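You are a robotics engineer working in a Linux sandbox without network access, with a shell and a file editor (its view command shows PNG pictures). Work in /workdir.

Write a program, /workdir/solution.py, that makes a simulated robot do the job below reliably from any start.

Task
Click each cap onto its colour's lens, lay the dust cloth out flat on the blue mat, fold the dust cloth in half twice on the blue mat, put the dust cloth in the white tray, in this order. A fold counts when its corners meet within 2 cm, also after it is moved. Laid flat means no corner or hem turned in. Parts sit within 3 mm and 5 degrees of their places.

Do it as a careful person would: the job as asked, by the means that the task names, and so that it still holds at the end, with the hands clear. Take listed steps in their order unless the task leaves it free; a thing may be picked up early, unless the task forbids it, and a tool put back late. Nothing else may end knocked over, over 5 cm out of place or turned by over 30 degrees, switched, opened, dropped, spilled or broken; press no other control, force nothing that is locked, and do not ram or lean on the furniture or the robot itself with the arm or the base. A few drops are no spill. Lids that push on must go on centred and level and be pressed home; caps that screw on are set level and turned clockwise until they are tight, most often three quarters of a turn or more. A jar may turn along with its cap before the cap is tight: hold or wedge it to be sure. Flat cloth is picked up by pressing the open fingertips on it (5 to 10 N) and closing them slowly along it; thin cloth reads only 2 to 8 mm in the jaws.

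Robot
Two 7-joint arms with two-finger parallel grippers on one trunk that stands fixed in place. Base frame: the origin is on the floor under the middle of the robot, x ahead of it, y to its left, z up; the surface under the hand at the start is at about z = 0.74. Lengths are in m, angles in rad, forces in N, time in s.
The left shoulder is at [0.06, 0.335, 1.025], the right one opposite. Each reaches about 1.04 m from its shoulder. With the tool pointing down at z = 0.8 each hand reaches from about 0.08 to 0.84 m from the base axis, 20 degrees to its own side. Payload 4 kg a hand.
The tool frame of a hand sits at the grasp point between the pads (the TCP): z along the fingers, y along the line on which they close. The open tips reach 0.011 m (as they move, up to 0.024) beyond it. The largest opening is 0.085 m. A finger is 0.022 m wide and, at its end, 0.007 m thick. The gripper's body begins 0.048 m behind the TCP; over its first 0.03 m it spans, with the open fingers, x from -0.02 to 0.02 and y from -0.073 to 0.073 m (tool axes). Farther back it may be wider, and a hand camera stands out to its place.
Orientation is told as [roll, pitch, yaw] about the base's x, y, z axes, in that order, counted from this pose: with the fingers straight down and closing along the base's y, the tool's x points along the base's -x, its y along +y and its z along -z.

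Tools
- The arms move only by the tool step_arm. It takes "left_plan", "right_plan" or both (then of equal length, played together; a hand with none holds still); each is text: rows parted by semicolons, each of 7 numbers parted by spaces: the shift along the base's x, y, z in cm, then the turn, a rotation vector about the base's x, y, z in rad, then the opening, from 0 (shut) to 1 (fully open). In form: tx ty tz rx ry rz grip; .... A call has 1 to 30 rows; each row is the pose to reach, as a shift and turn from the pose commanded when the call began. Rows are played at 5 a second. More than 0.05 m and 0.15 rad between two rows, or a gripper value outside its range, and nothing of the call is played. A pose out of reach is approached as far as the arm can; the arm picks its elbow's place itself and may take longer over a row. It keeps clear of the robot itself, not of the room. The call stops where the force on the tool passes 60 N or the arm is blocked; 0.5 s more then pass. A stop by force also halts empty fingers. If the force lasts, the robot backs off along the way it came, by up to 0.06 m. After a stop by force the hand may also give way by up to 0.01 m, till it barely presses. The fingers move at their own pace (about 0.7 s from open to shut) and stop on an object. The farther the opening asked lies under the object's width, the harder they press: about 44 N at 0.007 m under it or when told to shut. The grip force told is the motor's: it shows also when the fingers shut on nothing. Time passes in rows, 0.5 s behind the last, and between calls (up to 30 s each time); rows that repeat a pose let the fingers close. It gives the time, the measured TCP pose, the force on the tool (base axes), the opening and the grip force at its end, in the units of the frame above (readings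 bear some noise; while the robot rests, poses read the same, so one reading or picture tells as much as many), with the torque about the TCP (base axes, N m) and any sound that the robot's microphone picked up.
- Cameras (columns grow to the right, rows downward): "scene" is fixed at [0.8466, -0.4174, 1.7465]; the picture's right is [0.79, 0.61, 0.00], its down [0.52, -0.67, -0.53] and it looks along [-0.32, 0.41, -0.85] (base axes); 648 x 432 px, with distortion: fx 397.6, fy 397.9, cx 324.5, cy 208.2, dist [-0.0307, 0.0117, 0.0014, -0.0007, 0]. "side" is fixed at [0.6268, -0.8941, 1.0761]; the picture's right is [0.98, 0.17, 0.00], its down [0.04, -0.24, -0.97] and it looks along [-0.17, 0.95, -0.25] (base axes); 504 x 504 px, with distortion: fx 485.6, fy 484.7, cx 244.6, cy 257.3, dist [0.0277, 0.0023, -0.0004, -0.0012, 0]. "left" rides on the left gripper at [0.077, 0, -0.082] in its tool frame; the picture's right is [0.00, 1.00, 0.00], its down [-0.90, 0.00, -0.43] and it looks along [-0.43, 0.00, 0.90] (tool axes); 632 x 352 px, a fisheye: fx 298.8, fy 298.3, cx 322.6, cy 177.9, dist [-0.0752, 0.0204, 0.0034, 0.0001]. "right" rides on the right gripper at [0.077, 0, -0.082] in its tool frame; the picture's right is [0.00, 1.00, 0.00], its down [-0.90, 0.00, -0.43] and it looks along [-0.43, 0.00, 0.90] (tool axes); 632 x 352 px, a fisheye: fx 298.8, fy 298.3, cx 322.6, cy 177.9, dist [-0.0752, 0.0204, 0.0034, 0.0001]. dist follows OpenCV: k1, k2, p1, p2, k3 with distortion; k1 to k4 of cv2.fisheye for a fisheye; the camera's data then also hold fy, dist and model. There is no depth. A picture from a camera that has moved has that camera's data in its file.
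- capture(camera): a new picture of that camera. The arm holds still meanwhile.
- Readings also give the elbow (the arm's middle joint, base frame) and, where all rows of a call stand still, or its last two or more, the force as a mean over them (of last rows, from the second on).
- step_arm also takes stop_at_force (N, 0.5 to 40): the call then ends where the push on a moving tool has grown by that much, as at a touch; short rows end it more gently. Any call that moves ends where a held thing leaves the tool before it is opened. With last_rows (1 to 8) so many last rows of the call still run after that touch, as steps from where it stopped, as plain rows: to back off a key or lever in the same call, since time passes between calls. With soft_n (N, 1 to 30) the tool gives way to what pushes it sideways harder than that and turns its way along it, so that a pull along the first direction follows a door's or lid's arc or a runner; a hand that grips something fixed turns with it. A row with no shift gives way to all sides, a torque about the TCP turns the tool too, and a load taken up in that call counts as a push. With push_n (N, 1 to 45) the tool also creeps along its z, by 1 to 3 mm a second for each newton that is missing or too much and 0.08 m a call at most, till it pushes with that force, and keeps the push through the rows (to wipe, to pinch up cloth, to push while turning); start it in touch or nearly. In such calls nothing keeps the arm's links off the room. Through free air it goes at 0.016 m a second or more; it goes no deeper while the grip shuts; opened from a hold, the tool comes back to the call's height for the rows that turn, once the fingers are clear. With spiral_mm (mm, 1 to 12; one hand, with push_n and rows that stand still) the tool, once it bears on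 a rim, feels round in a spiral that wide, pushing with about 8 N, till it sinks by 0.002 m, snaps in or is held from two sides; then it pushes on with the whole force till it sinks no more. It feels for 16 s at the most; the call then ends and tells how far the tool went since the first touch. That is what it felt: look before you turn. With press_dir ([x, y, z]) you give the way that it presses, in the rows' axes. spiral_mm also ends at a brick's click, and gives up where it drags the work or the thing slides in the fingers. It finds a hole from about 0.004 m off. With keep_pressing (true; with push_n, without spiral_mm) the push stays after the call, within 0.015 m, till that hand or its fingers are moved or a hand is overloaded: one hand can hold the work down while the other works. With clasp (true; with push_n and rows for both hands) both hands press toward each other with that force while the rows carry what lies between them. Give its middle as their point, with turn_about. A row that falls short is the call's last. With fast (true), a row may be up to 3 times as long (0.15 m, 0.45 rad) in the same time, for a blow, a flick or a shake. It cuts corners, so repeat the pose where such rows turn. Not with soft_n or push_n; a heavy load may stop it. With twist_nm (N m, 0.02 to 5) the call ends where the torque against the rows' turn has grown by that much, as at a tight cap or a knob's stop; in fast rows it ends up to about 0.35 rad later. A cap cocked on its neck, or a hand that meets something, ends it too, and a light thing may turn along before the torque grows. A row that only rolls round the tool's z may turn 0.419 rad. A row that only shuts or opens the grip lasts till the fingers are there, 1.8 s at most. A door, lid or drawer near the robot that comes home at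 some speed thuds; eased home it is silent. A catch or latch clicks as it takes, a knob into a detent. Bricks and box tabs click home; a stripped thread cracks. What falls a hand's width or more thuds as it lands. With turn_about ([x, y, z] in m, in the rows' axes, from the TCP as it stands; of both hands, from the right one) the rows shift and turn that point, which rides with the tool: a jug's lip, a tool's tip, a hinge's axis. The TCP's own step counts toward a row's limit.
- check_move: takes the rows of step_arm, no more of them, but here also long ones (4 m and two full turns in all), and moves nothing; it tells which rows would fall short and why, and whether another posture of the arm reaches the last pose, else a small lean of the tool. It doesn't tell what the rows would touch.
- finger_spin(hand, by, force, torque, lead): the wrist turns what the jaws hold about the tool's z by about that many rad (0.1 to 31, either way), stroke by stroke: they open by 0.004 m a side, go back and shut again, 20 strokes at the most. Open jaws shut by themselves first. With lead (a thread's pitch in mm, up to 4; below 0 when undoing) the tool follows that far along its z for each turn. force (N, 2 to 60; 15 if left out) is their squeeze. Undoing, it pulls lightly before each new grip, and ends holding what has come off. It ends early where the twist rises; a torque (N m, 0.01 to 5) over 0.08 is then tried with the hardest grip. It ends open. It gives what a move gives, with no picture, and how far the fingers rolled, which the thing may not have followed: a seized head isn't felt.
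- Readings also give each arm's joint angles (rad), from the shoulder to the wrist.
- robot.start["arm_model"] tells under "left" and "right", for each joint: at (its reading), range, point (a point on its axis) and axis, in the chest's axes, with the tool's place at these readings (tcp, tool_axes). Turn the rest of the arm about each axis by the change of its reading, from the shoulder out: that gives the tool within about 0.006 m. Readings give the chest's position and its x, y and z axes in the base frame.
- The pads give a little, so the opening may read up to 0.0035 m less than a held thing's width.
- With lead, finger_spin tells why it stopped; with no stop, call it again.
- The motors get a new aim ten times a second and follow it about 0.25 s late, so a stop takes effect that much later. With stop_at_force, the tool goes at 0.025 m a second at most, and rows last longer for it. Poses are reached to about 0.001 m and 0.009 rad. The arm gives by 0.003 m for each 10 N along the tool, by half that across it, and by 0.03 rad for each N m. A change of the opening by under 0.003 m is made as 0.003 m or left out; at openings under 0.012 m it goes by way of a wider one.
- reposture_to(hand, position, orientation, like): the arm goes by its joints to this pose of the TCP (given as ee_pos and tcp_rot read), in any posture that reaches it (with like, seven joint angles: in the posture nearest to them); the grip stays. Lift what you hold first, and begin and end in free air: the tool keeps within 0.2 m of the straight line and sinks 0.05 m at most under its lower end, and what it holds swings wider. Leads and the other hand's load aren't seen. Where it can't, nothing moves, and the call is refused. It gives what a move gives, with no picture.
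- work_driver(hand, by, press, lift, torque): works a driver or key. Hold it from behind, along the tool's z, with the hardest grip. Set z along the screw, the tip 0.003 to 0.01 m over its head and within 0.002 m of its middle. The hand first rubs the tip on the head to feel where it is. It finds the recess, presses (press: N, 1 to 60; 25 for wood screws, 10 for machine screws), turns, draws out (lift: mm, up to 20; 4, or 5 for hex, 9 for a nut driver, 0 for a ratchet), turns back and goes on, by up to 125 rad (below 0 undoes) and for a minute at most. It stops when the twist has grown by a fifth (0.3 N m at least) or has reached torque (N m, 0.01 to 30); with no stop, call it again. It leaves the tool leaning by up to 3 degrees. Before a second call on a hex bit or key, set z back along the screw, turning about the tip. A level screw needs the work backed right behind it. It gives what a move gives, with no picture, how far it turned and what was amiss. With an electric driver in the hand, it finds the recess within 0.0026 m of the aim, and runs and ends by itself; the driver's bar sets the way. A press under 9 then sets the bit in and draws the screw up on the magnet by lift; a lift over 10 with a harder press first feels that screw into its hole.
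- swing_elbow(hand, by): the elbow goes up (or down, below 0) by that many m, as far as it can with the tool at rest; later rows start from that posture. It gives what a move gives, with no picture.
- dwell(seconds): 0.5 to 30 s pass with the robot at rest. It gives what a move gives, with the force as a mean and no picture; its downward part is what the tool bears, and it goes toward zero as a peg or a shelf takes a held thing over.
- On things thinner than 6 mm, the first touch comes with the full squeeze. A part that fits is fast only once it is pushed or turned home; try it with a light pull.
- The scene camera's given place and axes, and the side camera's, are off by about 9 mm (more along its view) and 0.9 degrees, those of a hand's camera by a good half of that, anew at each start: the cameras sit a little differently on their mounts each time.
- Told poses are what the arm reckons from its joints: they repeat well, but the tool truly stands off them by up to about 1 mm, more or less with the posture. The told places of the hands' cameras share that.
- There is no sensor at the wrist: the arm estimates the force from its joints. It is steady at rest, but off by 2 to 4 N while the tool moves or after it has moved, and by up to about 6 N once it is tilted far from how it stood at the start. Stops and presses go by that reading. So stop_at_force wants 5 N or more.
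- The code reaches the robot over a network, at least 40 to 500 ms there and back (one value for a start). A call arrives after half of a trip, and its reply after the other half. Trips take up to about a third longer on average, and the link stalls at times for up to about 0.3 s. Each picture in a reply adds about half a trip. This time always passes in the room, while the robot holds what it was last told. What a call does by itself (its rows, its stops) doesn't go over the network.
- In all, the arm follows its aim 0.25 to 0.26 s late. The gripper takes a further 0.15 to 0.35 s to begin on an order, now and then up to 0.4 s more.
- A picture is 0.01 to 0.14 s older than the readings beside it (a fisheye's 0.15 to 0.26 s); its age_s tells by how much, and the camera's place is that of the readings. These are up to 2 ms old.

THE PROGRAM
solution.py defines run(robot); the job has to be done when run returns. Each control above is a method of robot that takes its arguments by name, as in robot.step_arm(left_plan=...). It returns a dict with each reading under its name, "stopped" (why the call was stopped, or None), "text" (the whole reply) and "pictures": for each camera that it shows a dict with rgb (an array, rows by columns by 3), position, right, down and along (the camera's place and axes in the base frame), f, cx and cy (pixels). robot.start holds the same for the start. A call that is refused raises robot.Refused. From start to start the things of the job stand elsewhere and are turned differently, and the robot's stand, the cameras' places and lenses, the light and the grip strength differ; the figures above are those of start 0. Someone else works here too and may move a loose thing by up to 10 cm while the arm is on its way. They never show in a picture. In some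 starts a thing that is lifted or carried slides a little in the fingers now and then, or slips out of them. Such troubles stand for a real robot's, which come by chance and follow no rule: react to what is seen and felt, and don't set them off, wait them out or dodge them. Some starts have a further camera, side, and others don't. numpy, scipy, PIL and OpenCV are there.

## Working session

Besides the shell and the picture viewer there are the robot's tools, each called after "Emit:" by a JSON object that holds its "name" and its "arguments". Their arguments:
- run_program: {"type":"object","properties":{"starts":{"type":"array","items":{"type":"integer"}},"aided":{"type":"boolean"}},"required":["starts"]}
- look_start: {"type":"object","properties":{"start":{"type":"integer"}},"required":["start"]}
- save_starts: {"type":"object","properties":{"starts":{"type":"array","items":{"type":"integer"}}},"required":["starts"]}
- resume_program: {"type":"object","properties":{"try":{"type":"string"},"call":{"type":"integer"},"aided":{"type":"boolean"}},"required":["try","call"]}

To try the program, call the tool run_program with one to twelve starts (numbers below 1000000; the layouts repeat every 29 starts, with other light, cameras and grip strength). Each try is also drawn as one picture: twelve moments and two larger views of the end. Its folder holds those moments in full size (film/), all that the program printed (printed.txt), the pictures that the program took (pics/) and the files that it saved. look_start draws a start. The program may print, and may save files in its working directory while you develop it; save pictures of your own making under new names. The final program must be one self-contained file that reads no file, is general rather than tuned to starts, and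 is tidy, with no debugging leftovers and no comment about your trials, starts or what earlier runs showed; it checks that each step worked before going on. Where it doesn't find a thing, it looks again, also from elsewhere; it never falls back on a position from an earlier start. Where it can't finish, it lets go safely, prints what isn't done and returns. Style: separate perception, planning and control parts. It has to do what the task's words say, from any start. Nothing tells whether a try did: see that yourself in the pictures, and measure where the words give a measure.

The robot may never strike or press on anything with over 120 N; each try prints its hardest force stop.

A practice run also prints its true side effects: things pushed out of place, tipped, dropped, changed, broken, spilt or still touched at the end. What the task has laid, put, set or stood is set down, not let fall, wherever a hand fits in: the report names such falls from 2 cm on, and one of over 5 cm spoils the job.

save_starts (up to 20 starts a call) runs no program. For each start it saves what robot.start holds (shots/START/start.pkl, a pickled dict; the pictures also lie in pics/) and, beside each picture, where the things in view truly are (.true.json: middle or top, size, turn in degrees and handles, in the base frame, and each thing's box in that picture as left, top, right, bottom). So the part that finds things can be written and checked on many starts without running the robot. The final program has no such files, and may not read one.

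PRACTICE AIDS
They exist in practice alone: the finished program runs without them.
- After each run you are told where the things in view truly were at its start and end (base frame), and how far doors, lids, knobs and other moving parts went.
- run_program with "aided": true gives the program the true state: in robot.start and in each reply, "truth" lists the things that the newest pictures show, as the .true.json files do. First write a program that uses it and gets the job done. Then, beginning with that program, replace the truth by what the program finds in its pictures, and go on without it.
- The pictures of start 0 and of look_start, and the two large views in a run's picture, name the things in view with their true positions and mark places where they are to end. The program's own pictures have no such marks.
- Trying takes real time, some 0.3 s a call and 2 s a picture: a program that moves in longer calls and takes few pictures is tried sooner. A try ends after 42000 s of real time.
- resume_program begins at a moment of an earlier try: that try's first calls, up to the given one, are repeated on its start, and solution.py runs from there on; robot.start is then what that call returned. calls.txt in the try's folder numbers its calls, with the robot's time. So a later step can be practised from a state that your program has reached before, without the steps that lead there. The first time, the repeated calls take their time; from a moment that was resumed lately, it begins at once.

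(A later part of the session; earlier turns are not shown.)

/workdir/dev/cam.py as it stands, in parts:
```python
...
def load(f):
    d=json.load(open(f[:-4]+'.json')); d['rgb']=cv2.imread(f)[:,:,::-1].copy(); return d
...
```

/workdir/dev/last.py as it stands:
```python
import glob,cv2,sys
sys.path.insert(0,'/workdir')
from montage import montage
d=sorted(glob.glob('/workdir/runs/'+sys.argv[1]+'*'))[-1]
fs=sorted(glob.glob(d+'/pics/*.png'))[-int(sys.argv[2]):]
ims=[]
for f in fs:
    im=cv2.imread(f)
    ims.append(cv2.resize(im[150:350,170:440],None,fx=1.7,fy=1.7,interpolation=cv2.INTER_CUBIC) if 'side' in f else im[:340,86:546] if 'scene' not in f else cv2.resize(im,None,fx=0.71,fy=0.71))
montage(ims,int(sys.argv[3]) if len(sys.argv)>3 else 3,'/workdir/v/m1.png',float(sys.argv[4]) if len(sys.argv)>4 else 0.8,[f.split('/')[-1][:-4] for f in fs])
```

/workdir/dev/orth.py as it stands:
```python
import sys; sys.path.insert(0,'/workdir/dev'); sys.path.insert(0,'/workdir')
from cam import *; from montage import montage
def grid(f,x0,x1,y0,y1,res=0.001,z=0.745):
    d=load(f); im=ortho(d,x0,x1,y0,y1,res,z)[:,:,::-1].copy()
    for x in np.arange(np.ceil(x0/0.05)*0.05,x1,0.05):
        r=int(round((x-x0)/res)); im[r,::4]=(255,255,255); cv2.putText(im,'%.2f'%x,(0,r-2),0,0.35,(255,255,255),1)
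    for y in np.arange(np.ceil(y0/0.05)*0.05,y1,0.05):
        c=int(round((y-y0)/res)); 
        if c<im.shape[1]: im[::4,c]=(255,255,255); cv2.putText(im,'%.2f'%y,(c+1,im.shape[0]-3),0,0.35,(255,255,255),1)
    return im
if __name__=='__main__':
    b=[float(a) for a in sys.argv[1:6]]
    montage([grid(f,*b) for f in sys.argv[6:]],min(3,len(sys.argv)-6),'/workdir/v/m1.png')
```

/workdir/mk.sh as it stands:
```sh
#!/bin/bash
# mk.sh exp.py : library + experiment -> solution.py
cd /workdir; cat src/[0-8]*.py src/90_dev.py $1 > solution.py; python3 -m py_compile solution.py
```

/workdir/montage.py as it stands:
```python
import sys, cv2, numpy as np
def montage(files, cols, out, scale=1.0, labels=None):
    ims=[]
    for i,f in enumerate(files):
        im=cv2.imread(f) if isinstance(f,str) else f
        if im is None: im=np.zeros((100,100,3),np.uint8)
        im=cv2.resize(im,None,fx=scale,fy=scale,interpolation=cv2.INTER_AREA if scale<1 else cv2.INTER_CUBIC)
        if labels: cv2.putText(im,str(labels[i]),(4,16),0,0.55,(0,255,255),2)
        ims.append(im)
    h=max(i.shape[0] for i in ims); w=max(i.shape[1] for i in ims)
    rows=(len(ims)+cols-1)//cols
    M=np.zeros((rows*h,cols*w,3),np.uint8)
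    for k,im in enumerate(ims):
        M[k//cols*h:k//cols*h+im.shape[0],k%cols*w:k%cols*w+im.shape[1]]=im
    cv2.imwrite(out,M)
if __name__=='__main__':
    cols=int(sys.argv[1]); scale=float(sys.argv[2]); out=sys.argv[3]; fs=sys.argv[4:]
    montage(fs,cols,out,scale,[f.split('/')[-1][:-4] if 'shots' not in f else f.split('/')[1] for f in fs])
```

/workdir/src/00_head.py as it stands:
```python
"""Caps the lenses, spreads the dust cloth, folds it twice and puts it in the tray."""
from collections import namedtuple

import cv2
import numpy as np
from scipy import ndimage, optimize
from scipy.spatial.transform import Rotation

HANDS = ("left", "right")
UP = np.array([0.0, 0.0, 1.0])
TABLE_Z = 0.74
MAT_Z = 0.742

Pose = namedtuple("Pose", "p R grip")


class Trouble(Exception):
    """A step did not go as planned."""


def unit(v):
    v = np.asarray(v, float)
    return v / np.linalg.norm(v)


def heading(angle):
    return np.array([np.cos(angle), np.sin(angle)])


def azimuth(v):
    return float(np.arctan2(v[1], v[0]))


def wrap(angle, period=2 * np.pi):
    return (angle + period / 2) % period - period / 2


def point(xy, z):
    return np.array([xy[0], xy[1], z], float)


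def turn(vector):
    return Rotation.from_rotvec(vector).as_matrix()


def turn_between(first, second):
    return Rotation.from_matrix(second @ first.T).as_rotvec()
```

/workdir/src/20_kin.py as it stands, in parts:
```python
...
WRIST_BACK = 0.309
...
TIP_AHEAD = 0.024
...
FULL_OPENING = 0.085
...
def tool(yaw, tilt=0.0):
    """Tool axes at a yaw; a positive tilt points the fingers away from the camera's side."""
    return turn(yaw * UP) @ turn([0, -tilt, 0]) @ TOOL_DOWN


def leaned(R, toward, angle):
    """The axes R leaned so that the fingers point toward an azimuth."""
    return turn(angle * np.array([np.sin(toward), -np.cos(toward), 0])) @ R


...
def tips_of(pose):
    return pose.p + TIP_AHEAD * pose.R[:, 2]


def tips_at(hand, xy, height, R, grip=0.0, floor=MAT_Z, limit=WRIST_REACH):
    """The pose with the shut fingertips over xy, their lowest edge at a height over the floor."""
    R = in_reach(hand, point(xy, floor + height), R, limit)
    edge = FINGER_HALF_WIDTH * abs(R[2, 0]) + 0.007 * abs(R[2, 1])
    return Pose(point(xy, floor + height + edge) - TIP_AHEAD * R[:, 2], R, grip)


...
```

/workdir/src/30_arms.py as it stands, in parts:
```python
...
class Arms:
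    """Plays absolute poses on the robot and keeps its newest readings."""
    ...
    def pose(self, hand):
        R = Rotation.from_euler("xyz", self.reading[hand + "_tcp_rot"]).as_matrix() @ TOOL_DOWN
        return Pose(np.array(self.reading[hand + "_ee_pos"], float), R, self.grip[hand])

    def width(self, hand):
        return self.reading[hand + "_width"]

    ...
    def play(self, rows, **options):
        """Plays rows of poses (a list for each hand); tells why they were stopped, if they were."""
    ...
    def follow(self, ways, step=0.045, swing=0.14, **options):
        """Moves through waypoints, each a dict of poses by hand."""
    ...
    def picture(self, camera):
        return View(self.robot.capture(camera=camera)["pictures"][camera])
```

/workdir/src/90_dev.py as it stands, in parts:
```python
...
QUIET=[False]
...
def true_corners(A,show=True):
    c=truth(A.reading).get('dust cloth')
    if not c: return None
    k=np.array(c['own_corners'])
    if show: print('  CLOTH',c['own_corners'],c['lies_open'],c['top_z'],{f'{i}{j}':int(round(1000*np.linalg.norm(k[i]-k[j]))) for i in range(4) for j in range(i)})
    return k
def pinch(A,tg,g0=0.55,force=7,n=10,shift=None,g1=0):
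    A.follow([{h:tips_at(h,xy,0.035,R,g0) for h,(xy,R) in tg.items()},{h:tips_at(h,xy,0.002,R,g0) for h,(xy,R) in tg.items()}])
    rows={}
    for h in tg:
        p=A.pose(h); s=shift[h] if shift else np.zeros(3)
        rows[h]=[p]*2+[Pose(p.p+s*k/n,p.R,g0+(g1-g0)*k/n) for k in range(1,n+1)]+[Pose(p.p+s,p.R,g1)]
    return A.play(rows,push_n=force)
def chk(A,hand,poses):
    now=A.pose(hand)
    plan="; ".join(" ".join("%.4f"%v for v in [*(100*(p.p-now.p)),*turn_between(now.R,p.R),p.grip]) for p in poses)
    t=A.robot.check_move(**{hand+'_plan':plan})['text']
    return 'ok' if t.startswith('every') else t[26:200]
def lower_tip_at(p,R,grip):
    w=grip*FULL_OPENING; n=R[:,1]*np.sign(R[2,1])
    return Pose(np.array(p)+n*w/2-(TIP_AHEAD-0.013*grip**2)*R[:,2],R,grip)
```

Emit:
{"name": "resume_program", "arguments": {"try": "030_start0", "call": 41, "aided": true}}

```text
start 0: the program ran to its end; ended at 122 s after 31 calls; force stops 0; side effects: none; picture: runs/032_start0/film.png
truly, at the start (base frame, m): purple lens cap middle [0.678, -0.304, 0.746], turned -99.0 degrees; red lens cap middle [0.549, -0.31, 0.746], turned -93.0 degrees; yellow lens cap middle [0.474, -0.306, 0.746], turned -72.0 degrees; green lens cap middle [0.754, -0.298, 0.746], turned -80.0 degrees; blue lens cap middle [0.472, -0.378, 0.746], turned 99.0 degrees; dust cloth middle [0.632, 0.123, 0.751], its own corners [[0.472, -0.053, 0.743], [0.631, -0.012, 0.743], [0.796, 0.29, 0.761], [0.654, 0.249, 0.743]], 39% lying open; blue mat top [0.675, 0.09, 0.742], turned -90.0 degrees; white tray top [0.618, 0.49, 0.744], turned -83.0 degrees; chamber cover middle [0.58, -0.47, 0.757], turned -90.0 degrees; scrap tray middle [0.72, -0.47, 0.751], turned -90.0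 degrees
truly, at the end (base frame, m): purple lens cap middle [0.678, -0.304, 0.746], turned -99.0 degrees; red lens cap middle [0.549, -0.31, 0.746], turned -93.0 degrees; yellow lens cap middle [0.474, -0.306, 0.746], turned -72.0 degrees; green lens cap middle [0.754, -0.298, 0.746], turned -80.0 degrees; blue lens cap middle [0.472, -0.378, 0.746], turned 99.0 degrees; dust cloth middle [0.576, 0.169, 0.754], its own corners [[0.47, 0.096, 0.745], [0.51, 0.148, 0.743], [0.481, 0.133, 0.743], [0.474, 0.102, 0.746]], 28% lying open; blue mat top [0.675, 0.09, 0.742], turned -90.0 degrees; white tray top [0.618, 0.49, 0.744], turned -83.0 degrees; white tray middle [0.618, 0.49, 0.755], turned -83.0 degrees; chamber cover middle [0.58, -0.47, 0.757], turned -90.0 degrees
  CLOTH [[0.409, -0.104, 0.736], [0.409, 0.192, 0.727], [0.408, 0.195, 0.73], [0.41, -0.1, 0.738]] 0.51 0.759 {'10': 296, '20': 299, '21': 4, '30': 5, '31': 292, '32': 295}
-0.03 1.4 0 ok
-0.03 1.4 0.35 t: row 2 (row 2: joint 4, 6 at its end (1 is at the shoulder); short by 0.074 m and 0.367 rad; another posture of the arm reaches the last pose)
-0.03 1.55 0.5 t: row 2, 3 (row 2: joint 4 at its end (1 is at the shoulder); short by 0.112 m and 0.663 rad; no clear posture reaches the last pose from here; it does with the tool turned 
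-0.03 1.25 0.2 ok
0.05 1.4 0 ok
0.05 1.4 0.35 ok
0.05 1.55 0.5 t: row 2, 3 (row 2: the arm would meet the robot's body; short by 0.015 m and 0.087 rad; no clear posture reaches the last pose from here; it does with the tool turned by [-0
0.05 1.25 0.2 ok
0.15 1.4 0 ok
0.15 1.4 0.35 ok
0.15 1.55 0.5 t: row 2, 3 (row 2: the arm would meet the robot's body; short by 0.011 m and 0.07 rad; no clear posture reaches the last pose from here; it does with the tool turned by [-0.
0.15 1.25 0.2 ok
  step 23s t=98.9 gap 0.169   r [0.4166, 0.0237, 0.7697] [1.396, -0.002, -1.271] F[-1.6, 0.2, -1.0] w0.0252 g0
  step 13s t=101.1 gap 0.172   r [0.4126, 0.0241, 0.7574] [1.403, 0.002, -1.269] F[-2.2, 1.1, -1.2] w0.0023 g44
  CLOTH [[0.407, -0.1, 0.738], [0.406, 0.189, 0.729], [0.406, 0.193, 0.732], [0.408, -0.095, 0.74]] 0.51 0.76 {'10': 289, '20': 293, '21': 5, '30': 5, '31': 284, '32': 288}
  step 22s t=103.5 gap 0.116   l [0.6032, 0.0307, 0.7688] [0.0, -0.002, 1.573] F[-0.3, -0.1, 1.7] w0.0429 g0
  step 17s t=105.9 gap 0.098  {'push_n': 7} l [0.5828, 0.0303, 0.7676] [-0.006, 0.003, 1.567] F[1.2, -0.5, 5.7] w0.0021 g44
  CLOTH [[0.408, -0.1, 0.738], [0.409, 0.19, 0.731], [0.408, 0.194, 0.734], [0.409, -0.096, 0.74]] 0.51 0.76 {'10': 290, '20': 294, '21': 5, '30': 5, '31': 286, '32': 290}
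  CLOTH [[0.468, -0.094, 0.836], [0.487, 0.001, 0.78], [0.479, 0.029, 0.797], [0.471, -0.092, 0.845]] 0.24 0.94 {'10': 112, '20': 130, '21': 34, '30': 10, '31': 115, '32': 130}
0.0021 0.0023
  CLOTH [[0.471, 0.098, 0.744], [0.511, 0.148, 0.743], [0.482, 0.134, 0.745], [0.475, 0.105, 0.746]] 0.26 0.787 {'10': 64, '20': 38, '21': 32, '30': 8, '31': 56, '32': 30}
  CLOTH [[0.47, 0.096, 0.745], [0.51, 0.148, 0.743], [0.481, 0.133, 0.743], [0.474, 0.102, 0.746]] 0.28 0.784 {'10': 66, '20': 39, '21': 33, '30': 7, '31': 58, '32': 32}
```

```bash
cd /workdir && python3 dev/last.py 032 9 3 0.8; tail -3 runs/032_start0/calls.txt
```

```text
70 118.9 s step_arm
71 121.9 s step_arm
72 122.2 s capture
```

View /workdir/v/m1.png

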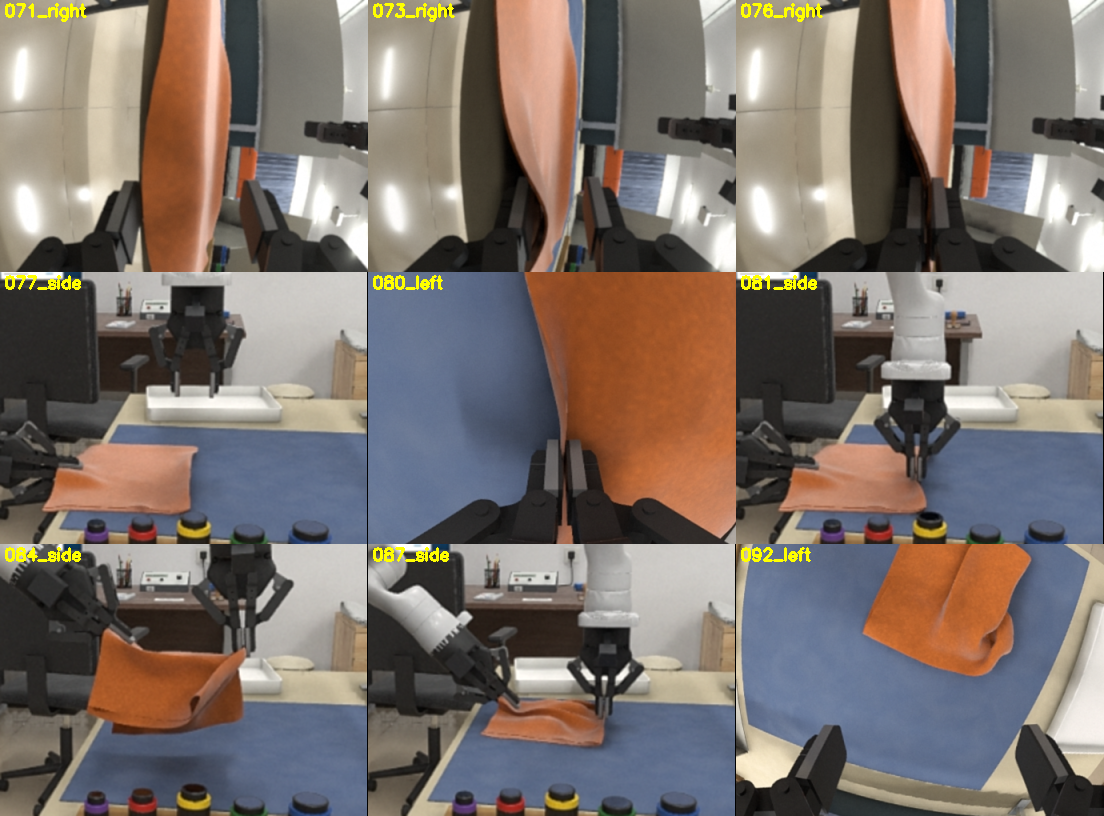

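```bash
cd /workdir && python3 -c "
import pickle
s=pickle.load(open('shots/0/start.pkl','rb'))
for h in ('left','right'): print(h,[j['range'] for j in s['arm_model'][h]['joints']] if 'joints' in s['arm_model'][h] else s['arm_model'][h])
" | cut -c1-600
cat > exp/g3.py <<'EOF'
def run(robot):
    A=Arms(robot); A.grip={'left':1,'right':1}; QUIET[0]=True
    c=true_corners(A)
    y1=(c[1,1]+c[2,1])/2-0.018; y2=(c[0,1]+c[3,1])/2+0.018; edge=0.43; ym=(y1+y2)/2; r=(y1-y2)/2
    def hand(t,roll=0): return leaned(tool(-np.pi/2-roll),0,t)
    RN=hand(1.4); RC=tool(np.pi/2)
    A.follow([{'right':lower_tip_at([0.41,y1,0.83],hand(0.8),0.6),'left':tips_at('left',[0.60,y1],0.12,RC,0.5)},
              {'right':lower_tip_at([0.385,y1,0.712],RN,0.6)},{'right':lower_tip_at([edge-0.007,y1,0.712],RN,0.6)}])
    A.follow([{'right':lower_tip_at([edge-0.009,y1,0.735],RN,0.6)},{'right':lower_tip_at([edge-0.009,y1,0.753],RN,0.45)},{'right':lower_tip_at([edge+0.005,y1,0.753],RN,0.3)}],step=0.006)
    A.follow([{'right':lower_tip_at([edge+0.005,y1,0.753],RN,g)} for g in (0.2,0.1,0,0,0)])
    A.picture('right')
    w=0.5*FULL_OPENING
    pinch(A,{'left':((0.603-0.022+w/2,y1),RC)},g0=0.5,n=5,force=7,shift={'left':np.array([-w/2,0,0])})
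    true_corners(A); print(A.width('left'),A.width('right'))
    xl=tips_of(A.pose('left'))[0]-0.002; xr=tips_of(A.pose('right'))[0]
    def at(a,g=0):
        y=ym+r*np.cos(a); z=0.012+0.10*np.sin(a)**1.5
        R=hand(1.4,a)
        return {'right':Pose(np.array([xr,y,MAT_Z+z+0.003])-TIP_AHEAD*R[:,2],R,g),'left':tips_at('left',[xl,y],z-0.004,tool(np.pi/2+a),g)}
    W=[at(a) for a in np.linspace(0,np.pi,25)]
    for h in HANDS: print(h,chk(A,h,[w[h] for w in W]))
    A.follow(W[:13]); true_corners(A); A.picture('side'); A.picture('scene')
    QUIET[0]=False
    A.follow(W[13:]); true_corners(A); A.picture('side'); A.picture('left')
    e=at(np.pi,0.12); A.play({h:[e[h]] for h in HANDS}); QUIET[0]=True
    A.follow([{h:Pose(e[h].p-0.05*e[h].R[:,2],e[h].R,0.12) for h in HANDS}],step=0.025)
    A.follow([{'left':tips_at('left',[0.58,-0.02],0.2,tool(np.pi),1),'right':Pose(np.array([0.36,-0.2,0.85]),hand(1.0,np.pi),1)}])
    true_corners(A); A.picture('left'); A.picture('side')
EOF
./mk.sh exp/g3.py
```

```text
left {'at': [0.00576, 0.562, -0.6648, 1.28264, 0.34034, 1.4097, 2.49285], 'range': [[-3.05433, 3.05433], [-2.19911, 2.19911], [-3.05433, 3.05433], [0.03491, 2.53073], [-3.05433, 3.05433], [-2.04204, 2.04204], [-3.05433, 3.05433]], 'point': [[0.06, 0.33, -0.1284], [0.06, 0.3354, 0.0], [0.1722, 0.3411, 0.178], [0.2809, 0.3354, 0.3581], [0.4415, 0.2062, 0.3265], [0.5247, 0.143, 0.3094], [0.5245, 0.143, 0.142]], 'axis': [[0.0, 0.0, -1.0], [0.0058, 1.0, 0.0], [0.5329, -0.0031, 0.8462], [0.5265, 0.784, -0.3287], [0.7866, -0.596, -0.1616], [0.604, 0.797, 0.0007], [-0.0005, 0.0014, -1.0]], 'slides': [
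right {'at': [-0.55048, 0.47613, -1.1102, 1.47864, 0.42691, 1.44827, 2.57436], 'range': [[-3.05433, 3.05433], [-2.19911, 2.19911], [-3.05433, 3.05433], [0.03491, 2.53073], [-3.05433, 3.05433], [-2.04204, 2.04204], [-3.05433, 3.05433]], 'point': [[0.06, -0.33, -0.1284], [0.0572, -0.3346, 0.0], [0.136, -0.3905, 0.187], [0.2153, -0.4358, 0.3766], [0.3871, -0.3198, 0.354], [0.4758, -0.2633, 0.3412], [0.4759, -0.2631, 0.1737]], 'axis': [[0.0, 0.0, 1.0], [0.5232, 0.8522, 0.0], [-0.3906, 0.2397, -0.8888], [-0.446, 0.7953, 0.4105], [-0.8379, -0.5323, 0.121], [-0.5363, 0.844, -0.0005], [-0.0013, -0.000
```

Emit:
{"name": "resume_program", "arguments": {"try": "030_start0", "call": 41, "aided": true}}

```text
start 0: the program crashed; ended at 110 s after 15 calls; force stops 0; side effects: lc cloth is still touched; picture: runs/033_start0/film.png
truly, at the start (base frame, m): purple lens cap middle [0.678, -0.304, 0.746], turned -99.0 degrees; red lens cap middle [0.549, -0.31, 0.746], turned -93.0 degrees; yellow lens cap middle [0.474, -0.306, 0.746], turned -72.0 degrees; green lens cap middle [0.754, -0.298, 0.746], turned -80.0 degrees; blue lens cap middle [0.472, -0.378, 0.746], turned 99.0 degrees; dust cloth middle [0.632, 0.123, 0.751], its own corners [[0.472, -0.053, 0.743], [0.631, -0.012, 0.743], [0.796, 0.29, 0.761], [0.654, 0.249, 0.743]], 39% lying open; blue mat top [0.675, 0.09, 0.742], turned -90.0 degrees; white tray top [0.618, 0.49, 0.744], turned -83.0 degrees; chamber cover middle [0.58, -0.47, 0.757], turned -90.0 degrees; scrap tray middle [0.72, -0.47, 0.751], turned -90.0 degrees
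truly, at the end (base frame, m): purple lens cap middle [0.678, -0.304, 0.746], turned -99.0 degrees; red lens cap middle [0.549, -0.31, 0.746], turned -93.0 degrees; yellow lens cap middle [0.474, -0.306, 0.746], turned -72.0 degrees; green lens cap middle [0.754, -0.298, 0.746], turned -80.0 degrees; blue lens cap middle [0.472, -0.378, 0.746], turned 99.0 degrees; dust cloth middle [0.486, 0.019, 0.764], its own corners [[0.413, -0.118, 0.738], [0.422, 0.034, 0.872], [0.424, 0.034, 0.873], [0.414, -0.114, 0.74]], 36% lying open; blue mat top [0.675, 0.09, 0.742], turned -90.0 degrees; white tray top [0.618, 0.49, 0.744], turned -83.0 degrees
  CLOTH [[0.409, -0.104, 0.736], [0.409, 0.192, 0.727], [0.408, 0.195, 0.73], [0.41, -0.1, 0.738]] 0.51 0.759 {'10': 296, '20': 299, '21': 4, '30': 5, '31': 292, '32': 295}
  CLOTH [[0.409, -0.101, 0.737], [0.419, 0.188, 0.755], [0.421, 0.191, 0.756], [0.41, -0.098, 0.739]] 0.5 0.759 {'10': 290, '20': 293, '21': 4, '30': 4, '31': 287, '32': 290}
0.0 0.0023
left : row 25 (row 25: joint 7 at its end (1 is at the shoulder); short by 0.002 m and 0.454 rad; another posture of the arm reaches the last pose)
right t: row 14, 15, 16, 17, 18, 19, 20, 21, 22, 23, 24, 25 (row 14: joint 6, 7 at its end (1 is at the shoulder); short by 0.007 m and 0.052 rad; another posture of the arm reache
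  CLOTH [[0.412, -0.116, 0.739], [0.42, 0.046, 0.872], [0.422, 0.045, 0.873], [0.413, -0.113, 0.74]] 0.37 0.873 {'10': 210, '20': 210, '21': 2, '30': 3, '31': 207, '32': 207}
  step 108s t=108.3 gap 0.098   r [0.4131, 0.0349, 0.8604] [-0.442, 1.379, 2.695] F[-0.7, 0.8, -2.1] w0.0023 g44 | l [0.5813, 0.0287, 0.8728] [-0.002, -0.004, -3.016] F[-0.3, -0.7, -0.3] w0.0000 g0
     TEXT right hand out of reach, approached as far as the arm can: row 1 (row 1: joint 6, 7 at its end (1 is at the shoulder); short by 0.006 m and 0.052 rad)
  CLOTH [[0.413, -0.118, 0.738], [0.422, 0.034, 0.872], [0.424, 0.033, 0.873], [0.414, -0.114, 0.74]] 0.36 0.873 {'10': 203, '20': 203, '21': 2, '30': 5, '31': 198, '32': 198}
Traceback (most recent call last):
  File "solution.py", line 243, in run
    e=at(np.pi,0.12); A.play({h:[e[h]] for h in HANDS}); QUIET[0]=True
                      ~~~~~~^^^^^^^^^^^^^^^^^^^^^^^^^^^
  File "solution.py", line 159, in play
    self.reading = self.robot.step_arm(**plans, **options)
                   ~~~~~~~~~~~~~~~~~~~^^^^^^^^^^^^^^^^^^^^
Refused: row 1 steps farther than a row can; nothing moved
```

```bash
cd /workdir && python3 dev/last.py 033 7 4 0.65; tail -3 runs/033_start0/calls.txt
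```

```text
53 108.3 s step_arm
54 108.5 s capture
55 109.0 s capture
```

View /workdir/v/m1.png

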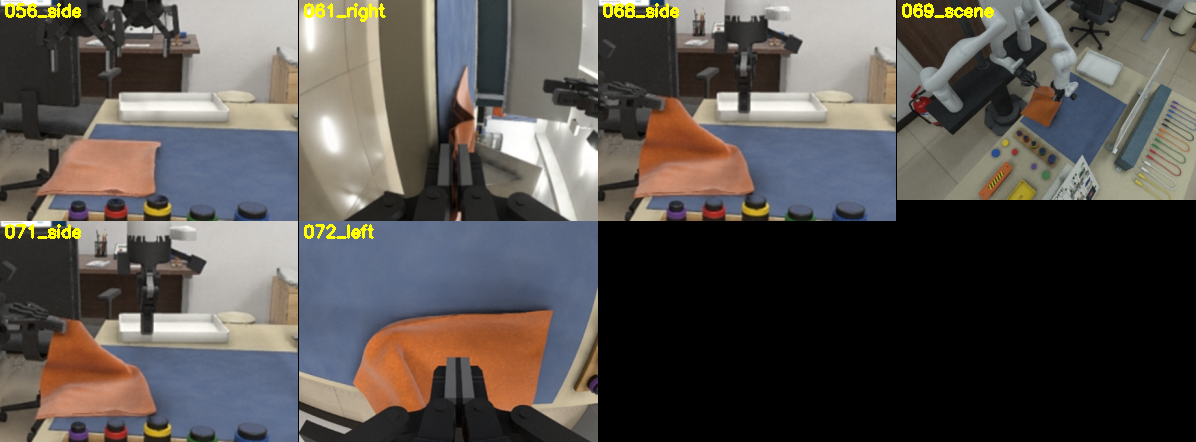

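```bash
cd /workdir && ls runs/033_start0/pics/*.png | tr '\n' ' '; python3 dev/orth.py 0.38 0.66 0.08 0.24 0.0006 runs/030_start0/pics/051_left.png; python3 -c "
import cv2
from montage import montage
a=cv2.imread('v/m1.png'); b=cv2.resize(cv2.imread('runs/030_start0/pics/053_side.png')[255:335,185:305],None,fx=5,fy=5,interpolation=cv2.INTER_CUBIC)
montage([a,b],2,'v/m1.png')"
```

```text
runs/033_start0/pics/056_side.png runs/033_start0/pics/061_right.png runs/033_start0/pics/068_side.png runs/033_start0/pics/069_scene.png runs/033_start0/pics/071_side.png runs/033_start0/pics/072_left.png 
```

View /workdir/v/m1.png

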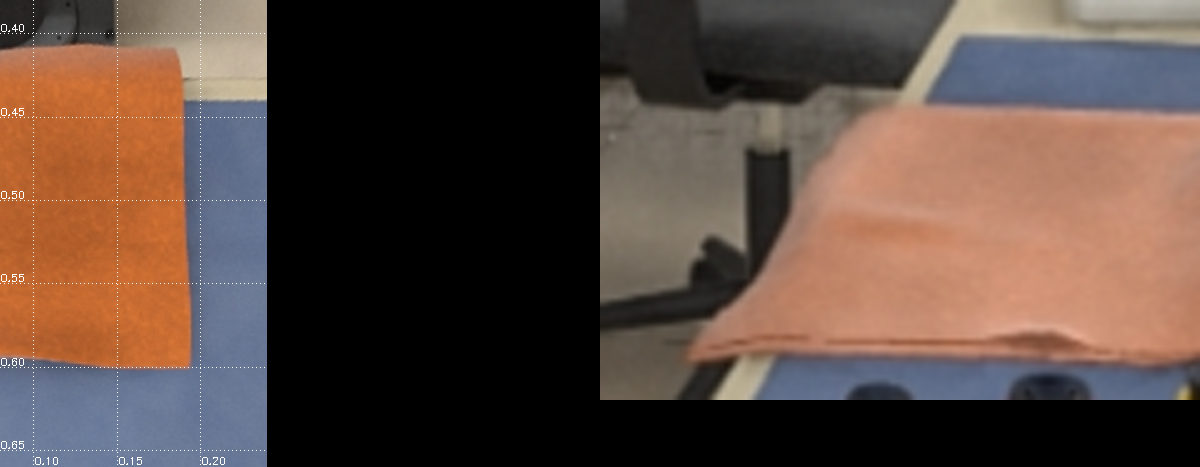

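```bash
cd /workdir && cat > exp/g4.py <<'EOF'
def run(robot):
    A=Arms(robot); A.grip={'left':0,'right':0.5}; QUIET[0]=True
    c=true_corners(A,0)[:,:2]
    ex=unit(c[0]-c[3]+c[1]-c[2]); ey=np.array([-ex[1],ex[0]]); th=azimuth(ex)
    R={'left':tool(th+np.pi/2),'right':tool(th-np.pi/2)}
    s={'left':(c[1]+c[2])/2-0.02*ey,'right':(c[0]+c[3])/2+0.02*ey}
    A.follow([{h:tips_at(h,s[h],0.06,R[h],0.55) for h in HANDS}])
    pinch(A,{h:(s[h],R[h]) for h in HANDS},g0=0.55,n=5); print(A.width('left'),A.width('right'))
    w=np.linalg.norm(s['left']-s['right'])/2-0.001; edge=0.43; th=np.radians(20); u=heading(th); v=heading(th+np.pi/2)
    K1=np.array([edge-0.033,0.15]); P=K1-0.148*v+0.178*u
    def both(d,z,g=0,t=0):
        RR={'left':leaned(tool(th+np.pi/2),th+np.pi,t),'right':leaned(tool(th-np.pi/2),th+np.pi,t)}
        return {h:tips_at(h,P+d*u+k*w*v,z,RR[h],g) for h,k in (('left',1),('right',-1))}
    A.follow([{h:Pose(A.pose(h).p+0.05*UP,R[h],0) for h in HANDS},both(0,0.20),both(-0.27,0.20),both(-0.26,0.14)],step=0.03)
    true_corners(A)
    A.follow([both(-0.056,0.04,0,0.3),both(0,0.01,0,0.45)],step=0.025)
    true_corners(A)
    A.follow([{'right':both(0,0.012,0.3,0.45)['right']},{'right':both(0.025,0.05,0.3,0.45)['right']}],step=0.03)
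    A.follow([{'right':tips_at('right',[0.47,-0.06],0.2,tool(-np.pi/2),1)},{'right':tips_at('right',[0.44,-0.04],0.2,tool(-np.pi),1)}])
    true_corners(A); A.picture('right'); A.picture('side')
    def hand(t,roll=0): return turn(th*UP)@leaned(tool(np.pi/2-roll),0,t)
    for y in (0.10,0.15,0.2):
      for t2 in (0.85,):
        for az in (1,):
            W=[lower_tip_at([0.41,y,0.85],hand(0.8,np.pi/2+1.0),0.6),lower_tip_at([0.39,y,0.8],hand(1.2,0),0.6),lower_tip_at([0.39,y,0.712],hand(1.4),0.6),lower_tip_at([0.42,y,0.75],hand(1.4),0)]
            for a in np.linspace(0,np.pi,9)[1:]:
                RR=hand(1.4+(t2-1.4)*a/np.pi,a); W.append(Pose(point(np.array([0.42,y])+0.13*(np.cos(a)-1)*v,0.753+0.11*np.sin(a))-TIP_AHEAD*RR[:,2],RR,0))
            W[0]=lower_tip_at([0.41,y,0.85],hand(0.8,-1.0),0.6)
            print(y,t2,chk(A,'right',W))
EOF
./mk.sh exp/g4.py
```

```text
(no output)
```

Emit:
{"name": "resume_program", "arguments": {"try": "033_start0", "call": 29, "aided": true}}

```text
start 0: the program ran to its end; ended at 91 s after 12 calls; force stops 0; side effects: lc cloth is still touched; picture: runs/034_start0/film.png
truly, at the start (base frame, m): purple lens cap middle [0.678, -0.304, 0.746], turned -99.0 degrees; red lens cap middle [0.549, -0.31, 0.746], turned -93.0 degrees; yellow lens cap middle [0.474, -0.306, 0.746], turned -72.0 degrees; green lens cap middle [0.754, -0.298, 0.746], turned -80.0 degrees; blue lens cap middle [0.472, -0.378, 0.746], turned 99.0 degrees; dust cloth middle [0.632, 0.123, 0.751], its own corners [[0.472, -0.053, 0.743], [0.631, -0.012, 0.743], [0.796, 0.29, 0.761], [0.654, 0.249, 0.743]], 39% lying open; blue mat top [0.675, 0.09, 0.742], turned -90.0 degrees; white tray top [0.618, 0.49, 0.744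], turned -83.0 degrees; chamber cover middle [0.58, -0.47, 0.757], turned -90.0 degrees; scrap tray middle [0.72, -0.47, 0.751], turned -90.0 degrees
truly, at the end (base frame, m): purple lens cap middle [0.678, -0.304, 0.746], turned -99.0 degrees; red lens cap middle [0.549, -0.31, 0.746], turned -93.0 degrees; yellow lens cap middle [0.474, -0.306, 0.746], turned -72.0 degrees; green lens cap middle [0.754, -0.298, 0.746], turned -80.0 degrees; blue lens cap middle [0.472, -0.378, 0.746], turned 99.0 degrees; dust cloth middle [0.537, 0.041, 0.744], its own corners [[0.503, -0.133, 0.744], [0.402, 0.144, 0.723], [0.401, 0.146, 0.725], [0.501, -0.131, 0.745]], 52% lying open; blue mat top [0.675, 0.09, 0.742], turned -90.0 degrees; white tray middle [0.618, 0.49, 0.755], turned -83.0 degrees
0.0023 0.0023
  CLOTH [[0.42, -0.16, 0.699], [0.313, 0.115, 0.697], [0.305, 0.118, 0.696], [0.386, -0.156, 0.697]] 0.09 0.894 {'10': 295, '20': 301, '21': 9, '30': 34, '31': 281, '32': 286}
  CLOTH [[0.501, -0.133, 0.744], [0.401, 0.144, 0.723], [0.4, 0.147, 0.725], [0.499, -0.131, 0.745]] 0.51 0.769 {'10': 295, '20': 298, '21': 4, '30': 3, '31': 293, '32': 296}
  CLOTH [[0.503, -0.133, 0.744], [0.402, 0.144, 0.723], [0.401, 0.146, 0.725], [0.501, -0.131, 0.745]] 0.52 0.769 {'10': 296, '20': 298, '21': 3, '30': 3, '31': 293, '32': 295}
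0.1 0.85 t: row 2, 3, 4, 5, 6, 7, 8, 9, 10, 11, 12 (row 2: joint 6, 7 at its end (1 is at the shoulder); short by 0.03 m and 0.611 rad; another posture of the arm reaches the last pos
0.15 0.85 t: row 2, 3, 4, 5, 6, 7, 8, 9 (row 2: joint 6, 7 at its end (1 is at the shoulder); short by 0.025 m and 0.524 rad; another posture of the arm reaches the last pose)
0.2 0.85 t: row 2, 3, 4, 5, 6, 7, 8, 9 (row 2: the arm would meet the robot's body; short by 0.041 m and 0.873 rad; another posture of the arm reaches the last pose)
```

```bash
cd /workdir && python3 dev/last.py 034 2 2 0.9; tail -8 runs/034_start0/calls.txt
```

```text
34 83.5 s step_arm
35 85.1 s step_arm
36 89.5 s step_arm
37 89.8 s capture
38 90.2 s capture
39 90.7 s check_move
40 90.9 s check_move
41 91.2 s check_move
```

View /workdir/v/m1.png

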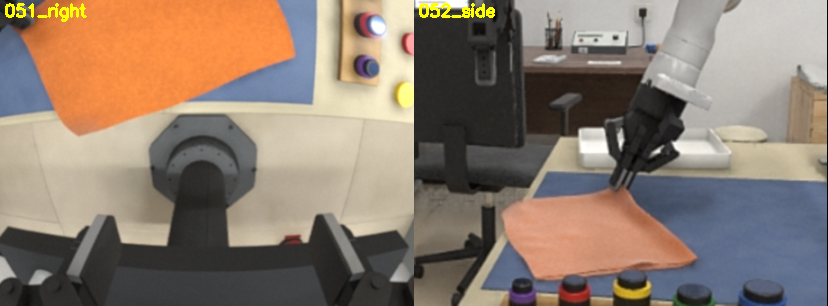

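```bash
cd /workdir && cat > dev/ik.py <<'EOF'
import pickle,numpy as np,sys
from scipy.spatial.transform import Rotation as Rot
exec(open('/workdir/src/00_head.py').read()); exec(open('/workdir/src/20_kin.py').read())
S=pickle.load(open('/workdir/shots/0/start.pkl','rb'))
CH=np.array([0,0,1.025])
def fk(h,q):
    m=S['arm_model'][h]; R=np.eye(3); t=np.zeros(3); pts=[];axs=[]
    for i in range(7):
        p=np.array(m['point'][i]); a=np.array(m['axis'][i]); a=a/np.linalg.norm(a)
        pts.append(R@p+t+CH); axs.append(R@a)
        r=turn(a*(q[i]-m['at'][i])); t=t+R@(p-r@p); R=R@r
    return R@np.array(m['tcp'])+t+CH, R@np.array(m['tool_axes']).T, np.array(pts), np.array(axs)
def sols(h,p,R,n=72):
    """all elbow angles -> joint solutions (SRS closed form via reference)"""
    m=S['arm_model'][h]; P=np.array(m['point']); Ax=np.array(m['axis']); at=np.array(m['at']); rg=np.array(m['range'])
    Sh=P[1]; l1=np.linalg.norm(P[3]-P[1]); l2=np.linalg.norm(P[5]-P[3])
    W=p-WRIST_BACK*R[:,2]-CH; d=np.linalg.norm(W-Sh); e=(W-Sh)/d
    if d>l1+l2 or d<l1-l2: return []
    a=(l1*l1-l2*l2+d*d)/(2*d); r=np.sqrt(max(l1*l1-a*a,0)); b1=unit(UP-e*e[2]); b2=np.cross(e,b1); out=[]
    for ps in np.linspace(-np.pi,np.pi,n,endpoint=False):
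        E=Sh+a*e+r*(np.cos(ps)*b1+np.sin(ps)*b2); ua=unit(E-Sh); fa=unit(W-E); z=R[:,2]
        q2=np.arccos(ua[2]); q4=np.arccos(ua@fa); q6=np.arccos(np.clip(fa@z,-1,1))
        side=unit(-fa-z*(-fa@z))   # toward elbow, across the tool
        ang=np.arctan2(side@R[:,1],side@R[:,0])  # 0: camera toward elbow (limit)
        out.append((ps,E+CH,q2,q4,q6,ang))
    return out
if __name__=='__main__':
    for h in HANDS:
        m=S['arm_model'][h]; p,R,pts,_=fk(h,m['at']); print(h,p.round(3),R.round(2).tolist(),m['at'][6])
        s=min(sols(h,p,R,720),key=lambda s:np.linalg.norm(s[1]-pts[3])); print(np.round(s[2:],3),np.pi-abs(s[5]))
    for th in (20,35,45,60):
      for y in (0.0,0.08,0.17):
        for t in (1.4,1.2):
            R=turn(np.radians(th)*UP)@leaned(tool(np.pi/2),0,t); p=np.array([0.40,y,0.72])+0.015*np.array([np.sin(np.radians(th)),-np.cos(np.radians(th)),0])
            ok=[s for s in sols('right',p,R) if s[2]<2.15 and s[3]<2.5 and s[4]<2.0]
            print(th,y,t,'W',(p-WRIST_BACK*R[:,2]).round(2),' '.join('%d:%d/%d'%(np.degrees(s[0]),np.degrees(s[4]),np.degrees(s[5])) for s in ok[::3]))
EOF
python3 dev/ik.py
```

```text
left [0.524 0.143 1.025] [[-1.0, -0.0, -0.0], [-0.0, 1.0, 0.0], [0.0, 0.0, -1.0]] 2.49285
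[0.552 1.293 1.415 0.668] 2.473498208931721
right [ 0.476 -0.263  1.057] [[-1.0, 0.0, 0.0], [0.0, 1.0, 0.0], [-0.0, 0.0, -1.0]] 2.57436
[ 0.463  1.494  1.456 -0.588] 2.5539231307659733
20 0.0 1.4 W [ 0.12 -0.12  0.77] -90:29/177 -75:40/-164 -60:52/-153 -45:65/-144 -29:77/-136 -15:90/-129 0:103/-121
20 0.0 1.2 W [ 0.13 -0.11  0.83] -100:39/141 -85:40/164 -70:45/-174 -55:54/-158 -40:63/-145 -24:74/-133 -10:85/-123 4:96/-113 20:106/-102
20 0.08 1.4 W [ 0.12 -0.04  0.77] -100:12/154 -85:20/-162 -70:32/-145 -55:45/-134 -40:58/-127 -24:71/-120 -10:83/-113 4:95/-105 20:107/-96
20 0.08 1.2 W [ 0.13 -0.03  0.83] -105:29/120 -90:25/150 -75:27/-177 -60:35/-152 -45:45/-136 -29:56/-124 -15:67/-114 0:79/-104 15:90/-95 29:101/-85 45:110/-73
20 0.17 1.4 W [0.12 0.05 0.77] -100:2/92 -85:11/-126 -70:24/-118 -55:37/-113 -40:49/-108 -24:62/-103 -10:74/-98 4:86/-91 20:97/-84 34:106/-74 49:114/-63
20 0.17 1.2 W [0.13 0.06 0.83] -110:26/89 -95:15/113 -80:11/170 -65:18/-140 -49:29/-120 -35:41/-109 -20:53/-100 -4:65/-93 9:76/-85 24:87/-77 40:97/-68 54:106/-57 69:112/-44
35 0.0 1.4 W [ 0.16 -0.19  0.77] -90:66/-179 -75:77/-168 -60:88/-158 -45:99/-148 -29:109/-137 85:109/-11
35 0.0 1.2 W [ 0.17 -0.18  0.83] -95:71/167 -80:77/-177 -65:84/-164 -49:91/-150 -35:98/-137 -20:104/-123 -4:110/-109 75:113/-21 90:108/-6
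35 0.08 1.4 W [ 0.16 -0.11  0.77] -95:46/178 -80:56/-167 -65:66/-155 -49:76/-144 -35:87/-134 -20:96/-123 -4:105/-111 9:113/-98 90:109/-13
35 0.08 1.2 W [ 0.17 -0.1   0.83] -100:53/158 -85:56/176 -70:61/-167 -55:67/-152 -40:74/-138 -24:81/-125 -10:89/-112 4:95/-98 20:101/-85 34:106/-70 49:109/-55 64:111/-39 80:110/-23 95:107/-8
35 0.17 1.4 W [ 0.16 -0.02  0.77] -100:29/173 -85:37/-165 -70:47/-150 -55:57/-137 -40:67/-127 -24:77/-116 -10:86/-106 4:95/-95 20:102/-83 34:107/-70 49:110/-55 64:111/-40 80:109/-25 95:104/-12
35 0.17 1.2 W [ 0.17 -0.01  0.83] -105:39/144 -90:38/167 -75:41/-170 -60:46/-151 -45:53/-135 -29:61/-121 -15:69/-108 0:77/-96 15:85/-84 29:91/-71 45:97/-58 59:101/-44 75:104/-30 90:104/-15 104:102/-1
45 0.0 1.4 W [ 0.2  -0.23  0.77] -85:96/-171 -70:106/-160 40:113/-39 54:104/-27 69:94/-16 85:83/-5
45 0.0 1.2 W [ 0.21 -0.21  0.83] -95:94/177 -80:100/-168 -65:106/-154 -49:110/-139 -35:114/-123 15:112/-68 29:108/-53 45:103/-38 59:97/-24 75:91/-10 90:85/2
45 0.08 1.4 W [ 0.2  -0.15  0.77] -95:69/-178 -80:79/-166 -65:88/-155 -49:96/-143 -35:104/-130 -20:110/-116 40:113/-52 54:108/-37 69:101/-24 85:93/-11
45 0.08 1.2 W [ 0.21 -0.13  0.83] -100:73/168 -85:77/-176 -70:82/-161 -55:86/-147 -40:91/-133 -24:95/-118 -10:98/-104 4:100/-89 20:101/-74 34:101/-58 49:100/-43 64:97/-28 80:94/-14 95:90/0
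45 0.17 1.4 W [ 0.2  -0.06  0.77] -100:50/177 -85:57/-167 -70:66/-154 -55:74/-142 -40:82/-130 -24:89/-118 -10:95/-105 4:100/-91 20:103/-77 34:104/-63 49:103/-48 64:100/-34 80:95/-20 95:89/-8
45 0.17 1.2 W [ 0.21 -0.04  0.83] -105:55/159 -90:57/176 -75:60/-167 -60:64/-151 -45:68/-136 -29:73/-122 -15:78/-108 0:82/-94 15:86/-80 29:89/-66 45:91/-52 59:92/-37 75:92/-23 90:90/-8 104:88/5
60 0.0 1.4 W [ 0.26 -0.27  0.77] -4:113/-65 9:103/-54 24:91/-45 40:79/-36 54:67/-27 69:55/-16 85:44/-4
60 0.0 1.2 W [ 0.27 -0.26  0.83] -24:112/-88 -10:104/-75 4:95/-62 20:86/-51 34:76/-39 49:67/-26 64:59/-12 80:53/3 95:49/22
60 0.08 1.4 W [ 0.26 -0.19  0.77] -95:101/-172 -80:109/-159 -10:114/-85 4:107/-71 20:100/-58 34:91/-46 49:81/-35 64:71/-24 80:61/-12 95:52/0
60 0.08 1.2 W [ 0.27 -0.18  0.83] -100:101/-179 -85:104/-164 -70:106/-148 -55:107/-133 -40:105/-117 -24:102/-102 -10:98/-88 4:92/-74 20:86/-61 34:80/-47 49:74/-33 64:68/-19 80:63/-4 95:59/12
60 0.17 1.4 W [ 0.26 -0.1   0.77] -100:79/-177 -85:86/-164 -70:92/-151 -55:97/-138 -40:100/-124 -24:102/-110 -10:101/-95 4:99/-81 20:94/-67 34:89/-54 49:82/-42 64:75/-29 80:67/-17 95:60/-3
60 0.17 1.2 W [ 0.27 -0.09  0.83] -105:81/172 -90:84/-173 -75:86/-159 -60:87/-144 -45:87/-130 -29:86/-116 -15:85/-101 0:83/-87 15:80/-73 29:77/-58 45:73/-44 59:70/-29 75:67/-14 90:64/1 104:62/17
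```

```bash
cd /workdir && cat > exp/g5.py <<'EOF'
def run(robot):
    A=Arms(robot); A.grip={'left':0,'right':1}; QUIET[0]=True
    c=true_corners(A,0)[:,:2]; edge=0.43; th=np.radians(20); u=heading(th); v=heading(th+np.pi/2)
    K2=(c[0]+c[3])/2; K1=K2+0.297*v; T=1.35; T2=0.85
    def hand(t,roll=0): return turn(th*UP)@leaned(tool(np.pi/2-roll),0,t)
    def plan(K1,g=0.6):
        side=K1-0.016*v; tip=side+u*(edge-0.009-side[0])/u[0]
        pre=[tips_at('right',[0.45,tip[1]-0.1],0.17,tool(-np.pi/2),g),lower_tip_at(point(tip-0.01*u,0.86),hand(0.9,np.pi),g),Pose(point(tip-0.03*u,0.86),hand(1.0,np.pi/2),g),lower_tip_at(point(tip-0.03*u,0.82),hand(1.1,0),g),
             lower_tip_at(point(tip-0.04*u,0.76),hand(T),g),lower_tip_at(point(tip-0.04*u,0.712),hand(T),g),lower_tip_at(point(tip,0.712),hand(T),g)]
        scoop=[lower_tip_at(point(tip-0.002*u,0.735),hand(T),g),lower_tip_at(point(tip-0.003*u,0.748),hand(T),0.4)]+[lower_tip_at(point(tip-0.003*u,0.748),hand(T),k) for k in (0.25,0.1,0,0,0)]
        tip=tip-0.003*u; r=0.1485-0.016; flip=[]
        for a in np.linspace(0,np.pi,25):
            RR=hand(T+(T2-T)*a/np.pi,a); flip.append(Pose(point(tip+r*(np.cos(a)-1)*v,0.753+0.11*np.sin(a)**1.3)-TIP_AHEAD*RR[:,2],RR,0))
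        return pre,scoop,flip
    for y in (0.07,0.11,0.15):
        pre,scoop,flip=plan(np.array([K1[0],y])); print(y,chk(A,'right',pre+scoop[1:2]+flip[3::3]))
    pre,scoop,flip=plan(K1); print('bite',(tips_of(flip[0])[:2]-K1)@u)
    A.follow([{'right':p} for p in pre]); A.picture('right')
    A.follow([{'right':p} for p in scoop],step=0.006); A.picture('right'); true_corners(A); print(A.width('left'),A.width('right'))
    M=tips_of(A.pose('left'))[:2]; r=(M-(K1+K2)/2)@v; L=[]
    for a in np.linspace(0,np.pi,25):
        L.append(tips_at('left',M+r*(np.cos(a)-1)*v,0.01+0.105*np.sin(a)**1.3,leaned(tool(th+np.pi/2+0.75*a),th+np.pi,0.45*(1-a/np.pi))))
    W=[{'left':l,'right':p} for l,p in zip(L,flip)]; print('left',chk(A,'left',L))
    A.follow(W[:13]); true_corners(A); A.picture('side')
    QUIET[0]=False
    if A.follow(W[13:]): return
    true_corners(A); A.picture('side'); A.picture('left')
    e={h:W[-1][h]._replace(grip=0.12) for h in HANDS}; A.play({h:[e[h]] for h in HANDS}); QUIET[0]=True
    A.follow([{h:Pose(e[h].p-0.05*e[h].R[:,2],e[h].R,0.12) for h in HANDS}],step=0.025)
    A.follow([{'left':tips_at('left',[0.60,0.0],0.2,tool(np.pi),1),'right':Pose(np.array([0.42,-0.2,0.9]),hand(0.5,np.pi),1)}])
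    true_corners(A); A.picture('left'); A.picture('side')
EOF
./mk.sh exp/g5.py
```

```text
(no output)
```

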